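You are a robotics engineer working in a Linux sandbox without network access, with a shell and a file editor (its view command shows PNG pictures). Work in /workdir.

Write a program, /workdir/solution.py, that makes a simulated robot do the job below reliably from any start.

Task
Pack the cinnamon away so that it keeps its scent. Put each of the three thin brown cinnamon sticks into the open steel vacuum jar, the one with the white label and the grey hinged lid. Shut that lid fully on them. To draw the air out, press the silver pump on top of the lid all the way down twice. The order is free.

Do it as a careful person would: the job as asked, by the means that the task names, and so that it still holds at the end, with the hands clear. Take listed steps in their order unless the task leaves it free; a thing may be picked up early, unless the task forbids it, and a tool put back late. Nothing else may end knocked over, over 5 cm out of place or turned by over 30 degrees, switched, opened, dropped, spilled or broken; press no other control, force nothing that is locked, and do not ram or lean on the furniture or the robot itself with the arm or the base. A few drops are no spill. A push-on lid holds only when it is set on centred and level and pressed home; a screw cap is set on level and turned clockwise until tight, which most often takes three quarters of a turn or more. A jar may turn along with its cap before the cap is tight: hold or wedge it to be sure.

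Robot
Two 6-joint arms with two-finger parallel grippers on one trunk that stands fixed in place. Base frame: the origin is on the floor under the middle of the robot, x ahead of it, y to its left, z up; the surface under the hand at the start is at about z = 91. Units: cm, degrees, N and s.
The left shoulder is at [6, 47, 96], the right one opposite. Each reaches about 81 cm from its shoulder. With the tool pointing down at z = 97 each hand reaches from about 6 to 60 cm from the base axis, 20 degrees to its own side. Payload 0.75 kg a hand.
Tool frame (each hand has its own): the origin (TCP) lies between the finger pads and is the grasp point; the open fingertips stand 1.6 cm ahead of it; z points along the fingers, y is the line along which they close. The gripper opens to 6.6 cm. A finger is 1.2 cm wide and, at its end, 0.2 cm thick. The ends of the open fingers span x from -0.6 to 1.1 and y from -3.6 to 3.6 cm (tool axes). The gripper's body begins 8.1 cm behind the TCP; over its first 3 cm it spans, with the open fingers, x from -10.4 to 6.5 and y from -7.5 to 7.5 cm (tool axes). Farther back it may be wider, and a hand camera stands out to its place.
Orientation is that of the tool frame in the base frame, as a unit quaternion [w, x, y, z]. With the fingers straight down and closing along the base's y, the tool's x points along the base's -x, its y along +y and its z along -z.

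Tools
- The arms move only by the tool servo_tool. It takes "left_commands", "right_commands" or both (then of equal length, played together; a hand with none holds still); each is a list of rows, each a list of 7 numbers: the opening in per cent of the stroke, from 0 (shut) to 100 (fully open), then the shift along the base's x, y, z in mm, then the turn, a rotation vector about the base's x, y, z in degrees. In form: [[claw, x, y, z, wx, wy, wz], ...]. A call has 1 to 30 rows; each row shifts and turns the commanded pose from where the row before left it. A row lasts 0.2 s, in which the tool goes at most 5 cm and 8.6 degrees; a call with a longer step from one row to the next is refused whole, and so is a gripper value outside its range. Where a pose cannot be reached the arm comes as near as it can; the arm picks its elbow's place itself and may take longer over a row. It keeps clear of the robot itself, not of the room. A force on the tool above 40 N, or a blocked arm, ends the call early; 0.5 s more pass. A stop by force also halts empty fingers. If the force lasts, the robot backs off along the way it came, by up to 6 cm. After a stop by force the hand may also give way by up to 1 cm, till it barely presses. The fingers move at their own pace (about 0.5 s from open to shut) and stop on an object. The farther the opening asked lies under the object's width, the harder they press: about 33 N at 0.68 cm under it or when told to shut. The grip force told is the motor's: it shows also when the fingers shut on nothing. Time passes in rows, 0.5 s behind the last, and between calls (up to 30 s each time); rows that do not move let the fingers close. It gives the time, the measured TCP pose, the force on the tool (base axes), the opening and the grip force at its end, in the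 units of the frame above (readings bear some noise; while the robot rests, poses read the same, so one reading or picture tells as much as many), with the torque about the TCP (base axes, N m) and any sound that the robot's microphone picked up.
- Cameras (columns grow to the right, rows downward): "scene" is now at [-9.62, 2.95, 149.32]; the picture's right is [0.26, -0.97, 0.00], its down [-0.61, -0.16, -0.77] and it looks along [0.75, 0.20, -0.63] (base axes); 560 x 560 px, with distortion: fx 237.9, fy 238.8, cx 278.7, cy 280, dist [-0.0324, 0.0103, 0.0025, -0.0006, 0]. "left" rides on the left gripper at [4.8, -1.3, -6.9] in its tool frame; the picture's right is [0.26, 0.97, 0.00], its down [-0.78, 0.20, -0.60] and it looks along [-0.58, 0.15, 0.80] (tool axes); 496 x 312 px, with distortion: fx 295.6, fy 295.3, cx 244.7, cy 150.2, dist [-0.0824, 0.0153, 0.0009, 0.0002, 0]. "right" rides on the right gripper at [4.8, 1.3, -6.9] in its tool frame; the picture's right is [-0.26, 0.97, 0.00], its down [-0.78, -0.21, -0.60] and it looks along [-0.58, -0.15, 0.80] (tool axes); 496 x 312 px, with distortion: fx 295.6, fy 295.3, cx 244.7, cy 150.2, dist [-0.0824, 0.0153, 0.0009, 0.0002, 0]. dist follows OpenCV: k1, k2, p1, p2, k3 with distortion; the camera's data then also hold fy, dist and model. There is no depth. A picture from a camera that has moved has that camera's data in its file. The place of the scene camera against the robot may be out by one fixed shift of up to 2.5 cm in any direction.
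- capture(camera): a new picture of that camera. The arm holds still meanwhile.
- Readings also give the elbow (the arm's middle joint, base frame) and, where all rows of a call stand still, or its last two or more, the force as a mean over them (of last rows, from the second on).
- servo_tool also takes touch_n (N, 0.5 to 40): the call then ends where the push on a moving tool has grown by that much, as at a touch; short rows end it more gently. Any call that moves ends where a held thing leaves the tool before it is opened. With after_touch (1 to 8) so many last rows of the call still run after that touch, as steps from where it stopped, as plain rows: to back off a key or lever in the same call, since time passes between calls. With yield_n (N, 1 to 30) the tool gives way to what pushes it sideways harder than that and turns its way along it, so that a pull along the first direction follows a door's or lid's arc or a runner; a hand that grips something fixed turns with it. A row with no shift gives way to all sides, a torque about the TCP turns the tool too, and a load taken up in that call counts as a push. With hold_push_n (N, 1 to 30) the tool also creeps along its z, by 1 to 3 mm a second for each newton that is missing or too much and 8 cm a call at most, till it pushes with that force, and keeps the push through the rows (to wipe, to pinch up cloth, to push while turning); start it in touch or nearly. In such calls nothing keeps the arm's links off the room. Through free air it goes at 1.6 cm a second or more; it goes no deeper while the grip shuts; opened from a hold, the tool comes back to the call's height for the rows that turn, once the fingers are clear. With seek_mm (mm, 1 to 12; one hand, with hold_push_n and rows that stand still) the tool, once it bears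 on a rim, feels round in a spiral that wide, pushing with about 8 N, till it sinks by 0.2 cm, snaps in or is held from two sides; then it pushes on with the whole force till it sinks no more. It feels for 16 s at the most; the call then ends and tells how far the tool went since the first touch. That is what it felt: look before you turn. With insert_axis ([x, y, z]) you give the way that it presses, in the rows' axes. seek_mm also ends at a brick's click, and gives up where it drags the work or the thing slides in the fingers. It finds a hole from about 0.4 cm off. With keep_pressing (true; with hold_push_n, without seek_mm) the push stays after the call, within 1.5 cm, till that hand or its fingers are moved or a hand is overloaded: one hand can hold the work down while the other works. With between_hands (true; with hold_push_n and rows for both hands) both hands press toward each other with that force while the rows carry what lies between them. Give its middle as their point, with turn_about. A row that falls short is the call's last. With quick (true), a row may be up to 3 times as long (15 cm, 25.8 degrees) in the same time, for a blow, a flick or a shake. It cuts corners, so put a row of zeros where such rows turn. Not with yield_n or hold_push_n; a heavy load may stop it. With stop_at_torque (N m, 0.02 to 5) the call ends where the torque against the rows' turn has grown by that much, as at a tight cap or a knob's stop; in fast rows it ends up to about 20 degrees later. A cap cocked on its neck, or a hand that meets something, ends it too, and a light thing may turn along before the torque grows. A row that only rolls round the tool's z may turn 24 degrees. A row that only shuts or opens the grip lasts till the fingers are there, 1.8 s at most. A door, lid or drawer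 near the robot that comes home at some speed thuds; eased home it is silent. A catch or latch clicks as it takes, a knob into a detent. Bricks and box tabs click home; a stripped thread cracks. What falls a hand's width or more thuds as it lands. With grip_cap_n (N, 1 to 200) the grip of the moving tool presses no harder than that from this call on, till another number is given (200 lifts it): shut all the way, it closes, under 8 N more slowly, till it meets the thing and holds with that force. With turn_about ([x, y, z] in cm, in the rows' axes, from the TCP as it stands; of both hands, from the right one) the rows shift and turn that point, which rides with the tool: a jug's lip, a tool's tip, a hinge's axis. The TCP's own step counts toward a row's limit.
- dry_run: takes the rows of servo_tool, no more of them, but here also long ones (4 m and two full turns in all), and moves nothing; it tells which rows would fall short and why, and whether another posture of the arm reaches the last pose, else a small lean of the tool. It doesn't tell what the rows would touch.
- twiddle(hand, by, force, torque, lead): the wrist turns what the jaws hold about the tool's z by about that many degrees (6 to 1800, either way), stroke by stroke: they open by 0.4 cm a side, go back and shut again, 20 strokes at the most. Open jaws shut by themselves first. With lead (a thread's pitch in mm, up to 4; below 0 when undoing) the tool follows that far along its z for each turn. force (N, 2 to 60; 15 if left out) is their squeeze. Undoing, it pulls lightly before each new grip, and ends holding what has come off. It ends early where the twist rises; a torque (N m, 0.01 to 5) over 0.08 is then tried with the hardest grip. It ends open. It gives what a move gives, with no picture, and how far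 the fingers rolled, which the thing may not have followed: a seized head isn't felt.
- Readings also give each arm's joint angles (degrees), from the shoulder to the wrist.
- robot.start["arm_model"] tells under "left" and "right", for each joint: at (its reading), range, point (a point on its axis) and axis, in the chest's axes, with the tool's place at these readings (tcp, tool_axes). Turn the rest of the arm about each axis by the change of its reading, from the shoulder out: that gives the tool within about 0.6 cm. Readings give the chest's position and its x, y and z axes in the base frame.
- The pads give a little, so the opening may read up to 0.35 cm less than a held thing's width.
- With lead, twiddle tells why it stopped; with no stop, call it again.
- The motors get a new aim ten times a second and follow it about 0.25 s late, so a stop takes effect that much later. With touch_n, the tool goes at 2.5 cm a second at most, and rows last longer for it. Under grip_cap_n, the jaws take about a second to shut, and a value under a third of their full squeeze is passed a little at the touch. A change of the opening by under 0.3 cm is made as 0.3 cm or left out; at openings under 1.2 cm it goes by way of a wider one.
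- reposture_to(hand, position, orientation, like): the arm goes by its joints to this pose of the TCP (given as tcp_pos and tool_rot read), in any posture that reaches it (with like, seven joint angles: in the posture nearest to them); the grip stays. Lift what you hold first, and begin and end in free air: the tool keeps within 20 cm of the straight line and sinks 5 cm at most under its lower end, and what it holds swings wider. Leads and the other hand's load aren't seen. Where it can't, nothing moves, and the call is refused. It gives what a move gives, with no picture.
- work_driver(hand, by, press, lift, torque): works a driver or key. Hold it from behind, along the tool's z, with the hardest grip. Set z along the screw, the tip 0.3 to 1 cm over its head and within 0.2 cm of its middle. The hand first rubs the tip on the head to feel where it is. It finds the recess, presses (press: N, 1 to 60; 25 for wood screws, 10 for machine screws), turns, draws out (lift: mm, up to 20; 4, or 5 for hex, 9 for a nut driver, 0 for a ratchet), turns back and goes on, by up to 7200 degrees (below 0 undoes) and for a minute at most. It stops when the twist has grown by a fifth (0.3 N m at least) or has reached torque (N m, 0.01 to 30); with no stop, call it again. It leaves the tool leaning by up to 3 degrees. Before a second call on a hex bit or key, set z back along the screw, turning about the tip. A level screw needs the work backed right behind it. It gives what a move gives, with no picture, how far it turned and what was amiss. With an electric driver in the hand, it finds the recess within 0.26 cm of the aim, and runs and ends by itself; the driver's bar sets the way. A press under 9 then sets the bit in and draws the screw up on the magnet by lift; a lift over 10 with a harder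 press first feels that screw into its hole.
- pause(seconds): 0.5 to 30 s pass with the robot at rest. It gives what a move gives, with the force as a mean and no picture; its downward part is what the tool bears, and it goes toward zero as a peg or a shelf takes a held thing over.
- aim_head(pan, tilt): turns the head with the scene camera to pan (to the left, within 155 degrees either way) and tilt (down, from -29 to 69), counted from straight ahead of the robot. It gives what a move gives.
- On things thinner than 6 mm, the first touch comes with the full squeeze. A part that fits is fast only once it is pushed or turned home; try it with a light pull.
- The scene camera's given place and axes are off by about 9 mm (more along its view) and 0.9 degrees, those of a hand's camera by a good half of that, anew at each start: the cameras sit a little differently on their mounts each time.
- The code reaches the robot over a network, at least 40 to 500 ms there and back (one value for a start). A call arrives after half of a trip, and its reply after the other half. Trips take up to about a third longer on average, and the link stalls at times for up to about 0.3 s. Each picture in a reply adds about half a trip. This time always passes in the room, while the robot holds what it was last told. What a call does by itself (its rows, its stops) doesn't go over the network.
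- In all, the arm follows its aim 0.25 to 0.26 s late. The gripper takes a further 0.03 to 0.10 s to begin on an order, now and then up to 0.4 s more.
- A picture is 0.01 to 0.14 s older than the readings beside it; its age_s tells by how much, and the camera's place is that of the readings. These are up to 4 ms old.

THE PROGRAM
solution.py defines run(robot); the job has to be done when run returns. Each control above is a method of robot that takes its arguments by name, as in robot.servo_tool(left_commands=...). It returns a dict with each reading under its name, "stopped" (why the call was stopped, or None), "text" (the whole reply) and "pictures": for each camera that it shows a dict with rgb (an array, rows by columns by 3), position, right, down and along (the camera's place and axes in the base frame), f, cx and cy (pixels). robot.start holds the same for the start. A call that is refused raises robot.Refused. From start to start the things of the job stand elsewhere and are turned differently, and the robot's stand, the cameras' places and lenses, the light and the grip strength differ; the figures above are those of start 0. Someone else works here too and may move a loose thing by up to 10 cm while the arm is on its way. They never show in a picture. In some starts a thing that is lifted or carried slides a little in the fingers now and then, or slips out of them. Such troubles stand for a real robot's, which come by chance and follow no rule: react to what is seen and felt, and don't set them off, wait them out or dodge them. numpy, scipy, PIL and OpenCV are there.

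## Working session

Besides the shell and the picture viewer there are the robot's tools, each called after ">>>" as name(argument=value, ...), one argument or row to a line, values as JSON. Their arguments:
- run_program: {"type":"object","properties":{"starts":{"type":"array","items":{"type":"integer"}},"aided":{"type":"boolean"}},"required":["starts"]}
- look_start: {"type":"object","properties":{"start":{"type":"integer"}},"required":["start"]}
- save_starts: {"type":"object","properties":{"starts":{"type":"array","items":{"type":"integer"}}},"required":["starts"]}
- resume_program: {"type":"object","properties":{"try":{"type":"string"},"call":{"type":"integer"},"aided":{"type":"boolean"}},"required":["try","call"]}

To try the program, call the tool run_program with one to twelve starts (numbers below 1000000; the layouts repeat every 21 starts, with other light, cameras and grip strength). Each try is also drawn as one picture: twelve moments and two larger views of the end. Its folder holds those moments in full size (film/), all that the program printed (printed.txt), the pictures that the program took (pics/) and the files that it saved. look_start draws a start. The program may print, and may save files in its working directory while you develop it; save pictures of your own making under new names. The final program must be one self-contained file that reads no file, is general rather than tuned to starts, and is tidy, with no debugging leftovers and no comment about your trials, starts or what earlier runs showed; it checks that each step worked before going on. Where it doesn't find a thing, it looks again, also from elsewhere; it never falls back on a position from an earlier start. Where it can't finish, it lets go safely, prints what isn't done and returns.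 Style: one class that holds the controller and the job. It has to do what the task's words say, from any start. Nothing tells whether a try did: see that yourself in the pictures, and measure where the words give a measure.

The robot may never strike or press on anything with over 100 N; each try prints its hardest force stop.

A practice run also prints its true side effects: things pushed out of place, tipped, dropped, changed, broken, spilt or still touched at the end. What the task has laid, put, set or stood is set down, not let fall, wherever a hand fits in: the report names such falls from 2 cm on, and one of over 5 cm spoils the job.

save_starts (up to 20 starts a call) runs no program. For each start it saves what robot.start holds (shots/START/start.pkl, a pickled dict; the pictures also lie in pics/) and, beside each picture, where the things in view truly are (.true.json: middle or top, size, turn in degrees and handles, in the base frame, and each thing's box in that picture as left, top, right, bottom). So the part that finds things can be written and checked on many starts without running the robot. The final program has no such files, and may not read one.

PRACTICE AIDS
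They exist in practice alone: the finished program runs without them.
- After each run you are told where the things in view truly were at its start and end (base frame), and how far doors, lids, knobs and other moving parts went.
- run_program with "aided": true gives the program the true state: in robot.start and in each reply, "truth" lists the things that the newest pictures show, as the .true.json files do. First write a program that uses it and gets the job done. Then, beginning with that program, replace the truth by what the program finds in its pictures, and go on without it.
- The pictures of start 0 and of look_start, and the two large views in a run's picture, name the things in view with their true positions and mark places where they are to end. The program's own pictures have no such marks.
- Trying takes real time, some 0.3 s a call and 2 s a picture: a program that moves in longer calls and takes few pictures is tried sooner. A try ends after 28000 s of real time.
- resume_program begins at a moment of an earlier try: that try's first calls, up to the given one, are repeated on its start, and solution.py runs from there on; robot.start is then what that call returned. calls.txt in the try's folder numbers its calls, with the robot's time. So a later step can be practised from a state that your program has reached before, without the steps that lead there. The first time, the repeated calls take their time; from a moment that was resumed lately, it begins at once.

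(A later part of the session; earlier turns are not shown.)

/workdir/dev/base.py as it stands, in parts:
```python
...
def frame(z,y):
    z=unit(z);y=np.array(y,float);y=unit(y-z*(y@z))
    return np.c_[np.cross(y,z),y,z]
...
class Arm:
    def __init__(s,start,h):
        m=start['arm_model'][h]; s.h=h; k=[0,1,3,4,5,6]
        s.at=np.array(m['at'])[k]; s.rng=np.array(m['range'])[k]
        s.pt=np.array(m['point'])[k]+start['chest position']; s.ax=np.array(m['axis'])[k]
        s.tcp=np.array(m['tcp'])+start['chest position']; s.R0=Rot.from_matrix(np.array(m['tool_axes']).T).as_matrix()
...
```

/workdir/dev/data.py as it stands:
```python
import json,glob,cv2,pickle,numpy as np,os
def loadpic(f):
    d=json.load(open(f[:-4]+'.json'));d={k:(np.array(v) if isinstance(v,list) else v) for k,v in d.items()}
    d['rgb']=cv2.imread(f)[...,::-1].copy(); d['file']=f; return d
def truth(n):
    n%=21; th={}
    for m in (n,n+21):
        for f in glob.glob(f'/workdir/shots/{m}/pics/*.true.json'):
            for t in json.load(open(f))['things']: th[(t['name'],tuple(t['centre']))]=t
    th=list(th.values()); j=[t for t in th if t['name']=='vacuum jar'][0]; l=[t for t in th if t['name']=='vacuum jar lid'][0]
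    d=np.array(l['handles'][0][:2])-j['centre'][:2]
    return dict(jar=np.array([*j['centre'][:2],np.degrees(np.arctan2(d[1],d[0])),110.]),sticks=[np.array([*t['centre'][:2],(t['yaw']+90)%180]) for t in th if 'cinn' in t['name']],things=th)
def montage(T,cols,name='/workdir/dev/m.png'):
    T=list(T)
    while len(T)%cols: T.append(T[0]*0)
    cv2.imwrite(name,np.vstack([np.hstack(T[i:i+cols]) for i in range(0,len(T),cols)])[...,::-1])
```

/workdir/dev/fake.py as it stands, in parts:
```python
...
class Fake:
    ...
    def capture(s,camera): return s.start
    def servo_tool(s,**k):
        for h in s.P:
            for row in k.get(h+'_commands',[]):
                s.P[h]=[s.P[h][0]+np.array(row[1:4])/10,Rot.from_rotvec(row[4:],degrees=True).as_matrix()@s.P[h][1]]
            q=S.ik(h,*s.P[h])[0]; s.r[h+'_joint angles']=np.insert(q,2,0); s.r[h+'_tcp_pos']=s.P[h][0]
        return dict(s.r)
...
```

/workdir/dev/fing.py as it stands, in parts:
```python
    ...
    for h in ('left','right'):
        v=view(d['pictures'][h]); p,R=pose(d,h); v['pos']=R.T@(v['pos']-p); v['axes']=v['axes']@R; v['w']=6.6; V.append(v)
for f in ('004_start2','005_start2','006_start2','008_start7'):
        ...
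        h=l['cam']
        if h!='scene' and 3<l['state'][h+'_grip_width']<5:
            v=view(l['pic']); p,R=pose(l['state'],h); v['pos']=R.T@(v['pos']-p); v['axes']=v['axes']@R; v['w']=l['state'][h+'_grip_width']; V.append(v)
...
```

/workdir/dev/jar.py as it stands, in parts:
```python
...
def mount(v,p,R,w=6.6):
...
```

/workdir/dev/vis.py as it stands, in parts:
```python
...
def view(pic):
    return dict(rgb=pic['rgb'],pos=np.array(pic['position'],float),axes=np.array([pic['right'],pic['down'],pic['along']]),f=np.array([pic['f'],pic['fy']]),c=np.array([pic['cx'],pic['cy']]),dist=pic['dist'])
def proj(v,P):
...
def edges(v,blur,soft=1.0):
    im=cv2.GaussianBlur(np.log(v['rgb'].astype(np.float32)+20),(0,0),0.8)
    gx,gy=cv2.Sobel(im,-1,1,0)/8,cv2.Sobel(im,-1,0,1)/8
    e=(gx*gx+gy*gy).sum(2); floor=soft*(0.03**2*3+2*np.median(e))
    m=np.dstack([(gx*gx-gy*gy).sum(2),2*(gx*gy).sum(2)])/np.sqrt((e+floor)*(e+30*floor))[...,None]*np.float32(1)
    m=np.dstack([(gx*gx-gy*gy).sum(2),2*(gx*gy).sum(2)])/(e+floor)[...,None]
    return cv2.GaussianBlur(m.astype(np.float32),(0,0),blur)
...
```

```bash
cd /workdir
cat > dev/p1_head.py <<'E'
"""Pack three cinnamon sticks into the vacuum jar, shut its lid and work its pump twice.

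Units are cm and degrees, in the base frame. The jar's known shape is fitted to every picture
that shows it. That locates the jar and also calibrates the scene camera and the joint offsets
of both arms, so that all moves can be planned in true coordinates against a model of the
hand, the jar and the things that stand about.
"""
from types import SimpleNamespace

import cv2
import numpy as np
from scipy.spatial.transform import Rotation

X, Y, Z = np.eye(3)
COUNTER = 91.0

# Arms. SIDE is the sense in which the waist and the two roll joints count.
HANDS = ("left", "right")
SIDE = {"left": -1, "right": 1}
JOINTS = [0, 1, 3, 4, 5, 6]
UPPER_ARM, FOREARM, HAND_LENGTH, UPPER_ARM_BEND = 30.594, 30.0, 19.97, 11.31
STROKE = 6.6
FINGERTIP = np.array([0.3, 0.0, 1.6])

# Jar. On the lid, lengths run from the hinge across it, sideways, and out of its top.
JAR_RADIUS, JAR_INSIDE, JAR_HEIGHT = 5.6, 5.3, 13.0
HINGE_OUT, HINGE_HEIGHT, LID_OPEN = 6.1, 13.1, 110.0
LID_RADIUS, LID_TOP = 5.7, 1.8
PUMP_RADIUS, PUMP_UNDERSIDE, PUMP_TOP, PUMP_TRAVEL = 1.95, 4.25, 4.9, 2.0
RELEASE_BUTTON = np.array([7.55, -4.05, 2.0])

STICKS, STICK_LENGTH, STICK_WIDTH, STICK_HEIGHT = 3, 7.0, 1.1, 0.9

# The estimated state: the scene camera's shift and turn, the joint offsets, the jar's x, y, yaw.
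SCENE, JAR = slice(0, 6), slice(18, 21)
OFFSETS = {"left": slice(6, 12), "right": slice(12, 18)}
STATE_SPREAD = [1.3] * 3 + [0.8] * 3 + [2.3, 0.6, 0.6, 3.3, 2.3, 3.3] * 2 + [3.0, 3.0, 8.0]


class_placeholder = None


def length(v):
    return np.linalg.norm(v, axis=-1)


def unit(v):
    v = np.asarray(v, float)
    return v / (length(v)[..., None] + 1e-12)


def grid(*axes):
    """All combinations of the given values, one to a row."""
    return np.stack(np.meshgrid(*axes, indexing="ij"), -1).reshape(-1, len(axes)).astype(float)


def heading(angle):
    """The level unit vector at this azimuth."""
    angle = np.radians(angle)
    return np.stack([np.cos(angle), np.sin(angle), np.zeros_like(angle)], -1)


def turn(axis, angle=1.0):
    """Rotation matrices for the rotation vectors axis * angle."""
    vectors = np.asarray(axis) * np.asarray(angle, float)[..., None]
    matrices = Rotation.from_rotvec(vectors.reshape(-1, 3), degrees=True).as_matrix()
    return matrices.reshape(*vectors.shape, 3)


def turn_vector(matrices):
    return Rotation.from_matrix(matrices).as_rotvec(degrees=True)


def transposed(matrices):
    return np.swapaxes(matrices, -1, -2)


def tool_frame(azimuth, tilt, roll):
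    """The fingers point tilt away from straight down, toward azimuth."""
    return turn(Z, azimuth) @ turn(Y, 180.0 - np.asarray(tilt)) @ turn(Z, roll)


def box_distance(a, a_low, a_high, b, b_low, b_high):
    """Signed distance from a rectangle; with a as a radius, from a disc or a tube."""
    da, db = np.maximum(a_low - a, a - a_high), np.maximum(b_low - b, b - b_high)
    return np.hypot(np.maximum(da, 0), np.maximum(db, 0)) + np.minimum(np.maximum(da, db), 0)


def circle(centre, a, b, radius, count):
    """Points and tangents of a circle in the plane of a and b."""
    t = np.arange(count)[:, None] * 2 * np.pi / count
    return centre + radius * (a * np.cos(t) + b * np.sin(t)), b * np.cos(t) - a * np.sin(t)


def segment(start, end, count):
    """Points and tangents of a straight edge, short of its corners."""
    return (start + (end - start) * np.linspace(0.07, 0.93, count)[:, None],
            np.tile(unit(end - start), (count, 1)))


def joined(curves):
    return tuple(np.vstack(part) for part in zip(*curves))


def sample(image, pixels):
    """Values of an image at pixels of shape (rows, count, 2); zero outside of it."""
    pixels = pixels.astype(np.float32)
    return np.concatenate([cv2.remap(image, pixels[i:i + 30000], None, cv2.INTER_LINEAR)
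                           for i in range(0, len(pixels), 30000)])


class CinnamonPacker:
    """Controls the robot and does the job."""

    def __init__(self, robot):
        self.robot = robot
        self.reading = robot.start
        self.random = np.random.default_rng(0)
        self.state = np.zeros(len(STATE_SPREAD))
        self.covariance = np.diag(np.square(STATE_SPREAD))
        self.lid_angle = LID_OPEN
        self.mount = {hand: np.zeros(3) for hand in HANDS}
        self.clutter = None
        self.sticks = []
        self.shoulder, self.limits, self.home = {}, {}, {}
        for hand in HANDS:
            model = robot.start["arm_model"][hand]
            self.shoulder[hand] = np.add(model["point"][1], robot.start["chest position"])
            self.limits[hand] = np.array(model["range"])[JOINTS]
            self.home[hand] = self.read_joints(hand)

    # ------------------------------------------------------------------ kinematics and shapes

    def read_joints(self, hand):
        return np.array(self.reading[hand + "_joint angles"])[JOINTS]

    def joints(self, hand):
        """The true joint angles: the readings with the calibrated offsets."""
        return self.read_joints(hand) + self.state[OFFSETS[hand]]

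    def grip_width(self, hand):
        return self.reading[hand + "_grip_width"]

    def forward(self, hand, q):
        """TCP, tool axes and elbow for joint angles of any leading shape."""
        side = SIDE[hand]
        waist = turn(Z, side * q[..., 0])
        upper = waist @ turn(Y, q[..., 1] + UPPER_ARM_BEND)
        elbow = self.shoulder[hand] + UPPER_ARM * upper[..., 2]
        fore = waist @ turn(Y, q[..., 1] + q[..., 2])
        tool = fore @ turn(Z, side * q[..., 3]) @ turn(Y, q[..., 4]) @ turn(Z, side * q[..., 5])
        return elbow + FOREARM * fore[..., 2] + HAND_LENGTH * tool[..., 2], tool, elbow

    def inverse(self, hand, tcp, tool):
        """Joint angles for tool poses, and how awkward each is: 0 easy, from 1 on unusable."""
        side = SIDE[hand]
        wrist = tcp - HAND_LENGTH * tool[..., 2] - self.shoulder[hand]
        reach = length(wrist)
        azimuth = np.degrees(np.arctan2(wrist[..., 1], wrist[..., 0]))
        polar = np.degrees(np.arccos(wrist[..., 2] / reach))

        def corner(near, far):
            cosine = (near ** 2 + reach ** 2 - far ** 2) / (2 * near * reach)
            return np.degrees(np.arccos(np.clip(cosine, -1, 1)))

        upper = polar - corner(UPPER_ARM, FOREARM) - UPPER_ARM_BEND
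        fore = polar + corner(FOREARM, UPPER_ARM)
        rest = transposed(turn(Z, azimuth) @ turn(Y, fore)) @ tool
        q = np.stack([side * azimuth, upper, fore - upper,
                      side * np.degrees(np.arctan2(rest[..., 1, 2], rest[..., 0, 2])),
                      np.degrees(np.arccos(np.clip(rest[..., 2, 2], -1, 1))),
                      side * np.degrees(np.arctan2(rest[..., 2, 1], -rest[..., 2, 0]))], -1)
        read = q - self.state[OFFSETS[hand]]
        room = np.minimum(read - self.limits[hand][:, 0], self.limits[hand][:, 1] - read).min(-1)
        awkward = np.maximum.reduce([(reach - 53.0) / 4.8, (24.0 - reach) / 4.0,
                                     (14.0 - room) / 9.0, (32.0 - q[..., 4]) / 16.0,
                                     (np.abs(q[..., 3]) - 70.0) / 40.0])
        return q, np.maximum(awkward, 0)

    @staticmethod
    def finger_points(width):
        """Corners of the fingers' cross-sections in the tool frame, from the tips backward."""
        z = np.array([1.6, 0.6, -0.4, -1.4, -2.4, -3.4, -4.4, -5.4, -6.8])
        depth = [-1.6, 2.3, 5.3, 6.8]
        xs = [np.interp(-z, depth, x) for x in ([-0.2, -1.5, -2.6, -1.8], [0.85, 1.9, 3.0, 2.3])]
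        ys = [np.interp(-z, depth, y) + width / 2 for y in ([0, 0.3, 0.4, 0.4], [0.25, 1.7, 2.5, 2.5])]
        corners = [np.stack([x, sign * y, z], -1) for sign in (-1, 1) for x in xs for y in ys]
        return np.stack(corners, 1).reshape(-1, 3)

    def arm_spheres(self, hand, q):
        """Centres and radii of spheres that cover the gripper's body and the forearm."""
        side = SIDE[hand]
        body = np.array([(x, y, -9.4, 1.45) for x in (-1.7, 1.4) for y in np.linspace(-6.2, 6.2, 8)]
                        + [(5.0, 1.3 * side, -7.5, 1.7), (3.4, 0.6 * side, -9.6, 1.5),
                           (-7.9, 0, -10.8, 3.0), (-4.2, 0, -11.6, 1.8)]
                        + [(0, 0, z, 3.6) for z in (-13.0, -16.5, -20.0)])
        tcp, tool, elbow = self.forward(hand, q)
        centres = tcp[..., None, :] + body[:, :3] @ transposed(tool)
        wrist = centres[..., -1:, :]
        forearm = wrist + (elbow[..., None, :] - wrist) * np.linspace(0.125, 1, 8)[:, None]
        return np.concatenate([centres, forearm], -2), np.r_[body[:, 3], [3.2] * 8]

    @property
    def jar_foot(self):
        return np.r_[self.state[JAR][:2], COUNTER]

    @property
    def jar_mouth(self):
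        return self.jar_foot + JAR_HEIGHT * Z

    def lid_frame(self, angle=None, yaw=None):
        """The hinge, and as rows the lid's axes: across it, sideways, out of its top."""
        out = heading(self.state[JAR][2] if yaw is None else yaw)
        angle = np.radians(self.lid_angle if angle is None else angle)
        axes = np.array([Z * np.sin(angle) - out * np.cos(angle), np.cross(Z, out),
                         Z * np.cos(angle) + out * np.sin(angle)])
        return self.jar_foot + HINGE_OUT * out + HINGE_HEIGHT * Z, axes

    def jar_distances(self, points, lid=None):
        """Signed distances of points from the jar's wall, the lid, the pump, the release button."""
        hinge, axes = lid or self.lid_frame()
        rel = points - self.jar_foot
        wall = box_distance(np.hypot(rel[..., 0], rel[..., 1]), JAR_INSIDE - 0.1, JAR_RADIUS,
                            rel[..., 2], 0, JAR_HEIGHT)
        on_lid = (points - hinge) @ axes.T
        across, side, up = np.moveaxis(on_lid, -1, 0)
        radius = np.hypot(across - HINGE_OUT, side)
        disc = box_distance(radius, -9, LID_RADIUS, up, 0, LID_TOP)
        tab = box_distance(np.hypot(across - 11.6, side), -9, 1.7, up, 0.4, 1.2)
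        cap = box_distance(radius, -9, PUMP_RADIUS, up, PUMP_UNDERSIDE, PUMP_TOP)
        stem = box_distance(radius, -9, 1.1, up, 1.0, PUMP_UNDERSIDE + 0.2)
        button = length(on_lid - RELEASE_BUTTON) - 0.9
        return wall, np.minimum(disc, tab), np.minimum(cap, stem), button
E
cat > dev/p3_vision.py <<'E'

    # ------------------------------------------------------------------ cameras

    def look(self, camera):
        return self.make_view(camera, self.robot.capture(camera=camera)["pictures"][camera])

    def make_view(self, camera, picture):
        """A picture with its calibrated camera and a mask of the pixels that the robot leaves free."""
        view = SimpleNamespace(
            camera=camera, rgb=picture["rgb"], dist=picture["dist"], edges={},
            focal=np.array([picture["f"], picture["fy"]]),
            middle=np.array([picture["cx"], picture["cy"]]),
            told_place=np.array(picture["position"]),
            told_axes=np.array([picture["right"], picture["down"], picture["along"]]),
            joints=self.read_joints(camera) if camera in HANDS else None)
        view.place, view.axes = self.camera_pose(view, self.state)
        robot = np.zeros(view.rgb.shape[:2], np.uint8)
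        for hand in HANDS:
            if camera in (hand, "scene"):
                tcp, tool, _ = self.forward(hand, self.joints(hand))
                fingers = self.finger_points(self.grip_width(hand)).reshape(-1, 2, 4, 3)
                for finger in np.moveaxis(fingers[:7 if camera == hand else None], 1, 0):
                    outline = self.project(view, tcp + finger.reshape(-1, 3) @ tool.T)
                    cv2.fillConvexPoly(robot, cv2.convexHull(outline.round().astype(np.int32)), 1)
            if camera != hand:
                for centre, radius in zip(*self.arm_spheres(hand, self.joints(hand))):
                    depth = (centre - view.place) @ view.axes[2]
                    if depth > 8:
                        pixel = self.project(view, centre).round().astype(int).tolist()
                        cv2.circle(robot, pixel, int(view.focal[0] * radius / depth), 1, -1)
        view.free = 1 - cv2.dilate(robot, np.ones((7, 7), np.uint8)).astype(np.float32)
        return view

    def camera_pose(self, view, state):
        """The camera's place and, as rows, its axes under the given calibration."""
        if view.camera == "scene":
            shift, rotation = np.split(state[SCENE], 2)
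            return view.told_place + shift, view.told_axes @ turn(rotation).T
        hand = view.camera
        tcp, tool, _ = self.forward(hand, np.array([view.joints, view.joints + state[OFFSETS[hand]]]))
        change = tool[1] @ tool[0].T
        place = tcp[1] + change @ (view.told_place - tcp[0]) + tool[1] @ self.mount[hand]
        return place, view.told_axes @ change.T

    @staticmethod
    def project(view, points):
        local = (points - view.place) @ view.axes.T
        xy = local[..., :2] / np.maximum(local[..., 2:], 0.3)
        k1, k2, p1, p2, _ = view.dist
        r2 = np.minimum(xy[..., :1] ** 2 + xy[..., 1:] ** 2, 2.5)
        skew = np.array([p2, p1])
        stretch = 1 + r2 * (k1 + r2 * k2) + 2 * np.clip(xy @ skew, -0.01, 0.01)[..., None]
        return (xy * stretch + r2 * skew) * view.focal + view.middle

    def edge_match(self, view, blur, points, tangents):
        """How well each contour point lies on an edge of its own direction, from -1 to 1."""
        if not view.edges:
            image = cv2.GaussianBlur(np.log(view.rgb.astype(np.float32) + 20), (0, 0), 0.8)
            gx, gy = cv2.Sobel(image, -1, 1, 0) / 8, cv2.Sobel(image, -1, 0, 1) / 8
            energy = (gx * gx + gy * gy).sum(2)
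            view.edges[0] = (np.dstack([(gx * gx - gy * gy).sum(2), 2 * (gx * gy).sum(2)])
                             / (energy + 0.0027 + 2 * np.median(energy))[..., None])
        if blur not in view.edges:
            view.edges[blur] = cv2.GaussianBlur(view.edges[0].astype(np.float32), (0, 0), blur)
        pixels = self.project(view, points)
        tx, ty = np.moveaxis(unit(self.project(view, points + 0.05 * tangents) - pixels), -1, 0)
        edge = sample(view.edges[blur], pixels)
        return edge[..., 0] * (ty * ty - tx * tx) - edge[..., 1] * 2 * tx * ty

    def calibrate_mount(self, view):
        """Find from the fingers' outlines how the hand's camera sits; tell whether that worked."""
        hand = view.camera
        tcp, tool, _ = self.forward(hand, self.joints(hand))
        corners = np.array([(1.35, 1.11, -0.76), (0.8, 0.25, 1.57), (0.8, 0, 1.57),
                            (-0.12, 0, 1.57), (-1.47, 0.35, -2.32)]) + Y * self.grip_width(hand) / 2
        fingers = [tcp + corners * [1, sign, 1] @ tool.T for sign in (-1, 1)]
        points, tangents = joined(segment(finger[i], finger[i + 1], count) for finger in fingers
                                  for i, count in ((0, 10), (2, 5), (3, 12)))
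        shift = np.zeros(3)
        for blur, step, count in ((4, 0.18, 10), (3, 0.1, 2), (1.5, 0.05, 2), (0.7, 0.025, 2)):
            steps = np.arange(-count, count + 1) * step
            shifts = shift + grid(steps, steps, 1.3 * steps[::2] if count > 2 else 2 * steps) @ view.axes
            match = self.edge_match(view, blur, points - shifts[:, None], tangents).mean(1)
            shift = shifts[match.argmax()]
        if match.max() < 0.65:
            return False
        self.mount[hand] = self.mount[hand] + shift @ tool
        return True

    # ------------------------------------------------------------------ seeing the jar

    def body_contour(self, view):
        """The rim, the foot and the two sides of the jar."""
        toward = (view.place - self.jar_foot)[:2]
        azimuth = np.degrees(np.arctan2(toward[1], toward[0]))
        half = np.degrees(np.arccos(min(1.0, JAR_RADIUS / length(toward))))
        sides = JAR_RADIUS * heading([azimuth - half, azimuth + half])
        return joined([circle(self.jar_mouth, X, Y, JAR_RADIUS, 36),
                       circle(self.jar_mouth, X, Y, JAR_INSIDE, 36),
                       circle(self.jar_foot, X, Y, JAR_RADIUS, 30)]
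                      + [segment(self.jar_foot + side, self.jar_mouth + side, 14) for side in sides])

    @staticmethod
    def lid_contour(lid):
        """Both edges of the lid and of the pump's cap."""
        hinge, (across, side, up) = lid
        return joined(circle(hinge + HINGE_OUT * across + height * up, across, side, radius, count)
                      for height, radius, count in ((0, LID_RADIUS, 40), (LID_TOP, LID_RADIUS, 40),
                                                    (PUMP_UNDERSIDE, PUMP_RADIUS, 20),
                                                    (PUMP_TOP, PUMP_RADIUS, 20)))

    def visible(self, view, contour, lid=None):
        """The part of a contour that neither the jar nor the robot hides."""
        points, tangents = contour
        sight = points[:, None] + unit(view.place - points)[:, None] * np.arange(0.4, 17, 0.35)[:, None]
        seen = np.minimum.reduce(self.jar_distances(sight, lid)).min(1) > -0.08
        seen &= sample(view.free, self.project(view, points)[None])[0] > 0.5
        return points[seen], tangents[seen]

    def jar_mask(self, view):
        """The pixels that the jar and its lid cover."""
        mask = np.zeros(view.free.shape, np.uint8)
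        lid = self.lid_contour(self.lid_frame())[0]
        for points in (self.body_contour(view)[0], lid[:80], lid[80:]):
            if ((points - view.place) @ view.axes[2]).max() > 1:
                outline = self.project(view, points).round().astype(np.int32)
                cv2.fillConvexPoly(mask, cv2.convexHull(outline), 1)
        return cv2.dilate(mask, np.ones((3, 3), np.uint8)).astype(np.float32)

    def fit_lid(self, view, yaws, angles):
        """The yaw and the opening angle, out of those given, that suit the picture best."""
        choices, scores = grid(yaws, angles), []
        for yaw, angle in choices:
            lid = self.lid_frame(angle, yaw)
            points, tangents = self.visible(view, self.lid_contour(lid), lid)
            match = self.edge_match(view, 0.7, points[None], tangents).sum() if len(points) else 0
            scores.append(match / (len(points) + 25))
        return (*choices[np.argmax(scores)], max(scores))

    def search_jar(self, view):
        """Look for the jar all over the counter in a scene picture; tell whether it is there."""
        before = self.state.copy(), self.covariance.copy()
        points, tangents = self.body_contour(view)
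        toward = view.place - self.jar_foot
        keep = (points[:, 2] > COUNTER) | ((points - self.jar_foot) @ toward > 0)
        points, tangents = (points - self.jar_foot)[keep], tangents[keep]
        feet = grid(np.arange(24, 62, 0.5), np.arange(-36, 36, 0.5), [COUNTER])
        bearing = np.degrees(np.angle(((view.place - feet) @ [1, 1j, 0]) / (toward @ [1, 1j, 0])))
        facing = transposed(turn(Z, bearing))
        match = np.concatenate([
            self.edge_match(view, 1.0, feet[part, None] + points @ facing[part],
                            tangents @ facing[part]).mean(1)
            for part in np.array_split(np.arange(len(feet)), 8)])
        self.state[JAR] = *feet[match.argmax(), :2], self.state[JAR][2]
        self.loosen_jar(3.0, 30.0)
        self.track_jar(view, with_lid=False, least=0.2)
        self.state[JAR][2] = self.fit_lid(view, np.arange(0, 360, 4.0), [self.lid_angle])[0]
        if self.track_jar(view):
            return True
        self.state, self.covariance = before
        return False

    def loosen_jar(self, distance, angle):
        """Allow for the jar having moved by about this much."""
        self.covariance[JAR, JAR] += np.diag(np.square([distance, distance, angle]))

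    def apparent_motion(self, view, state):
        """The shift and turn of the jar that would change the picture as this state does."""
        place, axes = self.camera_pose(view, state)
        back = view.axes.T @ axes
        mouth = view.place + back @ (np.r_[state[JAR][:2], COUNTER + JAR_HEIGHT] - place)
        return np.r_[mouth - self.jar_mouth, turn_vector(back @ turn(Z, (state - self.state)[JAR][2]))]

    def moved_contour(self, points, tangents, motions):
        rotation = transposed(turn(motions[:, 3:]))
        mouth = self.jar_mouth
        return mouth + motions[:, None, :3] + (points - mouth) @ rotation, tangents @ rotation

    def fit_motion(self, view, points, tangents, spread):
        """The motion of the jar, of about this covariance, that lays its contour on the edges."""
        precision = np.linalg.inv(spread)
        pixel = length(self.jar_mouth - view.place) / view.focal[0]
        blurs = (1.5, 1.0, 0.7) if view.camera == "scene" else (3.5, 1.8, 0.8)

        def score(motions, blur):
            match = self.edge_match(view, blur, *self.moved_contour(points, tangents, motions))
            return match.mean(1) - 0.003 * ((motions @ precision) * motions).sum(1)

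        shift = np.c_[view.axes, np.zeros((3, 3))]
        sigma = np.sqrt(np.diag(shift @ spread @ shift.T))
        steps = 1.2 * blurs[0] * pixel * np.array([1, 1, 5])
        counts = np.minimum(np.ceil(3 * sigma / steps), [20, 20, 2])
        shifts = grid(*[np.arange(-n, n + 1) for n in counts]) * steps
        motions = shifts @ np.linalg.solve(shift @ spread @ shift.T, shift @ spread)
        scores = np.concatenate([score(part, blurs[0])
                                 for part in np.array_split(motions, len(motions) // 1500 + 1)])
        information = self.contour_information(view, points, tangents, np.zeros(6)) / len(points)
        for blur in blurs:
            for scale in (1.0, 0.7, 0.5, 0.35):
                best = motions[np.argsort(-scores)[:12]]
                scatter = np.linalg.inv(information / (scale * blur) ** 2 + precision / scale ** 2)
                noise = self.random.normal(size=(14, len(best), 6)) @ np.linalg.cholesky(scatter).T
                motions = np.vstack([best, best.mean(0), (best + 0.7 * noise).reshape(-1, 6)])
                scores = score(motions, blur)
        return motions[np.argsort(-scores)[:6]].mean(0)

    def contour_information(self, view, points, tangents, motion):
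        """The information on the jar's motion in contour points that are each good to a pixel."""
        motions = motion + np.vstack([np.zeros(6), 0.01 * np.eye(6)])
        points, tangents = self.moved_contour(points, tangents, motions)
        pixels = self.project(view, points)
        along = unit(self.project(view, points[0] + 0.05 * tangents[0]) - pixels[0])
        slopes = ((pixels[1:] - pixels[0]) * along[:, ::-1] * [1, -1]).sum(-1) / 0.01
        return slopes @ slopes.T

    def track_jar(self, view, with_lid=True, least=0.36):
        """Fit the jar near where it is expected and update the estimate; tell whether it fits."""
        view.place, view.axes = self.camera_pose(view, self.state)
        curves = [self.body_contour(view)] + [self.lid_contour(self.lid_frame())] * with_lid
        lid = None if with_lid else self.lid_frame(180.0, 0.0)
        points, tangents = self.visible(view, joined(curves), lid)
        if len(points) < 35:
            return False
        slopes = np.array([self.apparent_motion(view, self.state + 0.01 * step)
                           for step in np.eye(len(self.state))]).T / 0.01
        play = [0.08] * 3 + [0.2] * 3 if view.camera == "scene" else [0.25] * 3 + [0.5] * 3
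        spread = slopes @ self.covariance @ slopes.T + np.diag(np.square(play))
        motion = self.fit_motion(view, points, tangents, spread)
        moved = self.moved_contour(points, tangents, motion[None])
        match = self.edge_match(view, 0.7, *moved)[0]
        seen = sample(view.free, self.project(view, moved[0]))[0] > 0.5
        view.match = match[seen].sum() / (seen.sum() + 15)
        if view.match < least:
            return False
        good = seen & (match > 0.3)
        information = self.contour_information(view, points[good], tangents[good], motion) / 3.0 ** 2
        gain = self.covariance @ slopes.T @ np.linalg.inv(
            spread + np.linalg.inv(information + 1e-4 * np.eye(6)))
        self.state += gain @ motion
        self.covariance -= gain @ slopes @ self.covariance
        self.covariance = (self.covariance + self.covariance.T) / 2
        view.place, view.axes = self.camera_pose(view, self.state)
        return True
E
cat > dev/t_scene.py <<'E'
import sys,time; sys.path.insert(0,'/workdir/dev')
from data import *
import importlib.util
sp=importlib.util.spec_from_file_location('S','/workdir/dev/cur.py');S=importlib.util.module_from_spec(sp);sp.loader.exec_module(S)
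from types import SimpleNamespace as NS
np.set_printoptions(suppress=True,precision=2,linewidth=200)
def boot(n):
    d=pickle.load(open(f'/workdir/shots/{n}/start.pkl','rb')); c=S.CinnamonPacker(NS(start=d,Refused=KeyError))
    return c,c.make_view('scene',d['pictures']['scene'])
if __name__=='__main__':
  for n in range(int(sys.argv[1]),int(sys.argv[2])):
    c,v=boot(n);t=time.time(); ok=c.search_jar(v); tr=truth(n)['jar']
    e=c.state[S.JAR]-tr[:3]; e[2]=(e[2]+180)%360-180
    print(n,ok,'%.2f'%v.match,e,'%.1fs'%(time.time()-t),end=' | ' if n%2==0 else '\n')
E
cat dev/p1_head.py dev/p3_vision.py > dev/cur.py; OMP_NUM_THREADS=1 timeout 500 python3 dev/t_scene.py 0 40
```

```text
0 True 0.67 [ 2.07 -0.61  2.69] 0.7s | 1 True 0.59 [-0.61  1.04  1.41] 0.7s
2 True 0.64 [-0.77  3.16  1.01] 0.7s | 3 True 0.67 [-2.25  0.38  1.35] 0.7s
4 True 0.66 [-0.41 -1.11  1.03] 0.7s | 5 True 0.58 [-0.62 -0.75 -0.7 ] 0.7s
6 False 0.19 [-38.6    6.    86.39] 0.7s | 7 True 0.52 [1.53 2.   0.79] 0.7s
8 True 0.61 [-0.39 -0.57 -1.47] 0.8s | 9 False 0.16 [ -40.9    -0.6  -153.43] 0.7s
10 True 0.63 [-0.42  1.36 -1.06] 0.8s | 11 True 0.69 [0.1  0.09 0.2 ] 0.8s
12 True 0.67 [ 2.01 -1.98  0.26] 0.8s | 13 True 0.58 [ 2.89  1.96 -3.44] 0.8s
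14 True 0.60 [-0.72  1.06 -1.19] 0.8s | 15 True 0.52 [-3.58 -0.24 -0.18] 0.8s
16 True 0.65 [ 0.32 -0.45  0.74] 0.9s | 17 True 0.38 [ 1.38  2.5  -8.62] 0.9s
18 True 0.63 [-0.08  0.6   0.28] 0.9s | 19 True 0.63 [1.71 1.14 1.41] 0.8s
20 False 0.32 [-42.4    8.8  134.27] 0.8s | 21 True 0.63 [ 1.88 -0.47  0.5 ] 0.8s
22 True 0.57 [ 0.42 -0.82 -1.77] 0.8s | 23 True 0.64 [0.75 4.93 2.87] 0.8s
24 True 0.58 [-1.58 -0.07  0.24] 0.8s | 25 True 0.55 [1.76 1.32 6.29] 0.8s
26 True 0.55 [ 3.16 -3.7  -3.23] 0.8s | 27 True 0.49 [-1.72  0.23 -0.57] 0.8s
28 False 0.16 [-40.3    0.8  -95.66] 0.8s | 29 True 0.63 [ 3.12 -0.91  5.64] 0.8s
30 True 0.45 [ 0.92 -0.34  0.76] 0.8s | 31 True 0.62 [ 1.54 -0.12 -3.1 ] 0.8s
32 True 0.67 [-0.32 -0.28 -0.77] 0.8s | 33 False 0.29 [-37.1   7.3  30.7] 0.9s
34 True 0.58 [ 2.45 -0.35 -2.19] 0.8s | 35 True 0.65 [-1.67 -1.31  1.79] 1.1s
36 True 0.54 [-2.59  1.59 -2.01] 0.8s | 37 True 0.66 [-1.05  0.95 -2.67] 0.8s
38 True 0.65 [-0.03  1.01  0.75] 0.8s | 39 True 0.60 [ 0.03  1.54 -2.12] 0.8s
```

```bash
cd /workdir; ls; ls dev; wc -l dev/*.py
```

```text
dev
pics
runs
shots
solution.py
start0
base.py
cur.py
data.py
dims.py
e2.py
e3.py
e4.py
e5.py
e6.py
fake.py
fing.py
fits.pkl
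fits2.pkl
jar.py
joff.py
kin.py
lib.py
list.py
m.png
m1.png
mont.py
p1_head.py
p3_vision.py
rect.py
showlog.py
t_scene.py
vis.py
watchdog.py
   98 dev/base.py
  476 dev/cur.py
   16 dev/data.py
   33 dev/dims.py
   17 dev/e2.py
   29 dev/e3.py
   37 dev/e4.py
   23 dev/e5.py
   43 dev/e6.py
   20 dev/fake.py
   47 dev/fing.py
   78 dev/jar.py
   19 dev/joff.py
   22 dev/kin.py
   76 dev/lib.py
   14 dev/list.py
   15 dev/mont.py
  233 dev/p1_head.py
  243 dev/p3_vision.py
   21 dev/rect.py
   13 dev/showlog.py
   14 dev/t_scene.py
   23 dev/vis.py
    7 dev/watchdog.py
 1617 total
```

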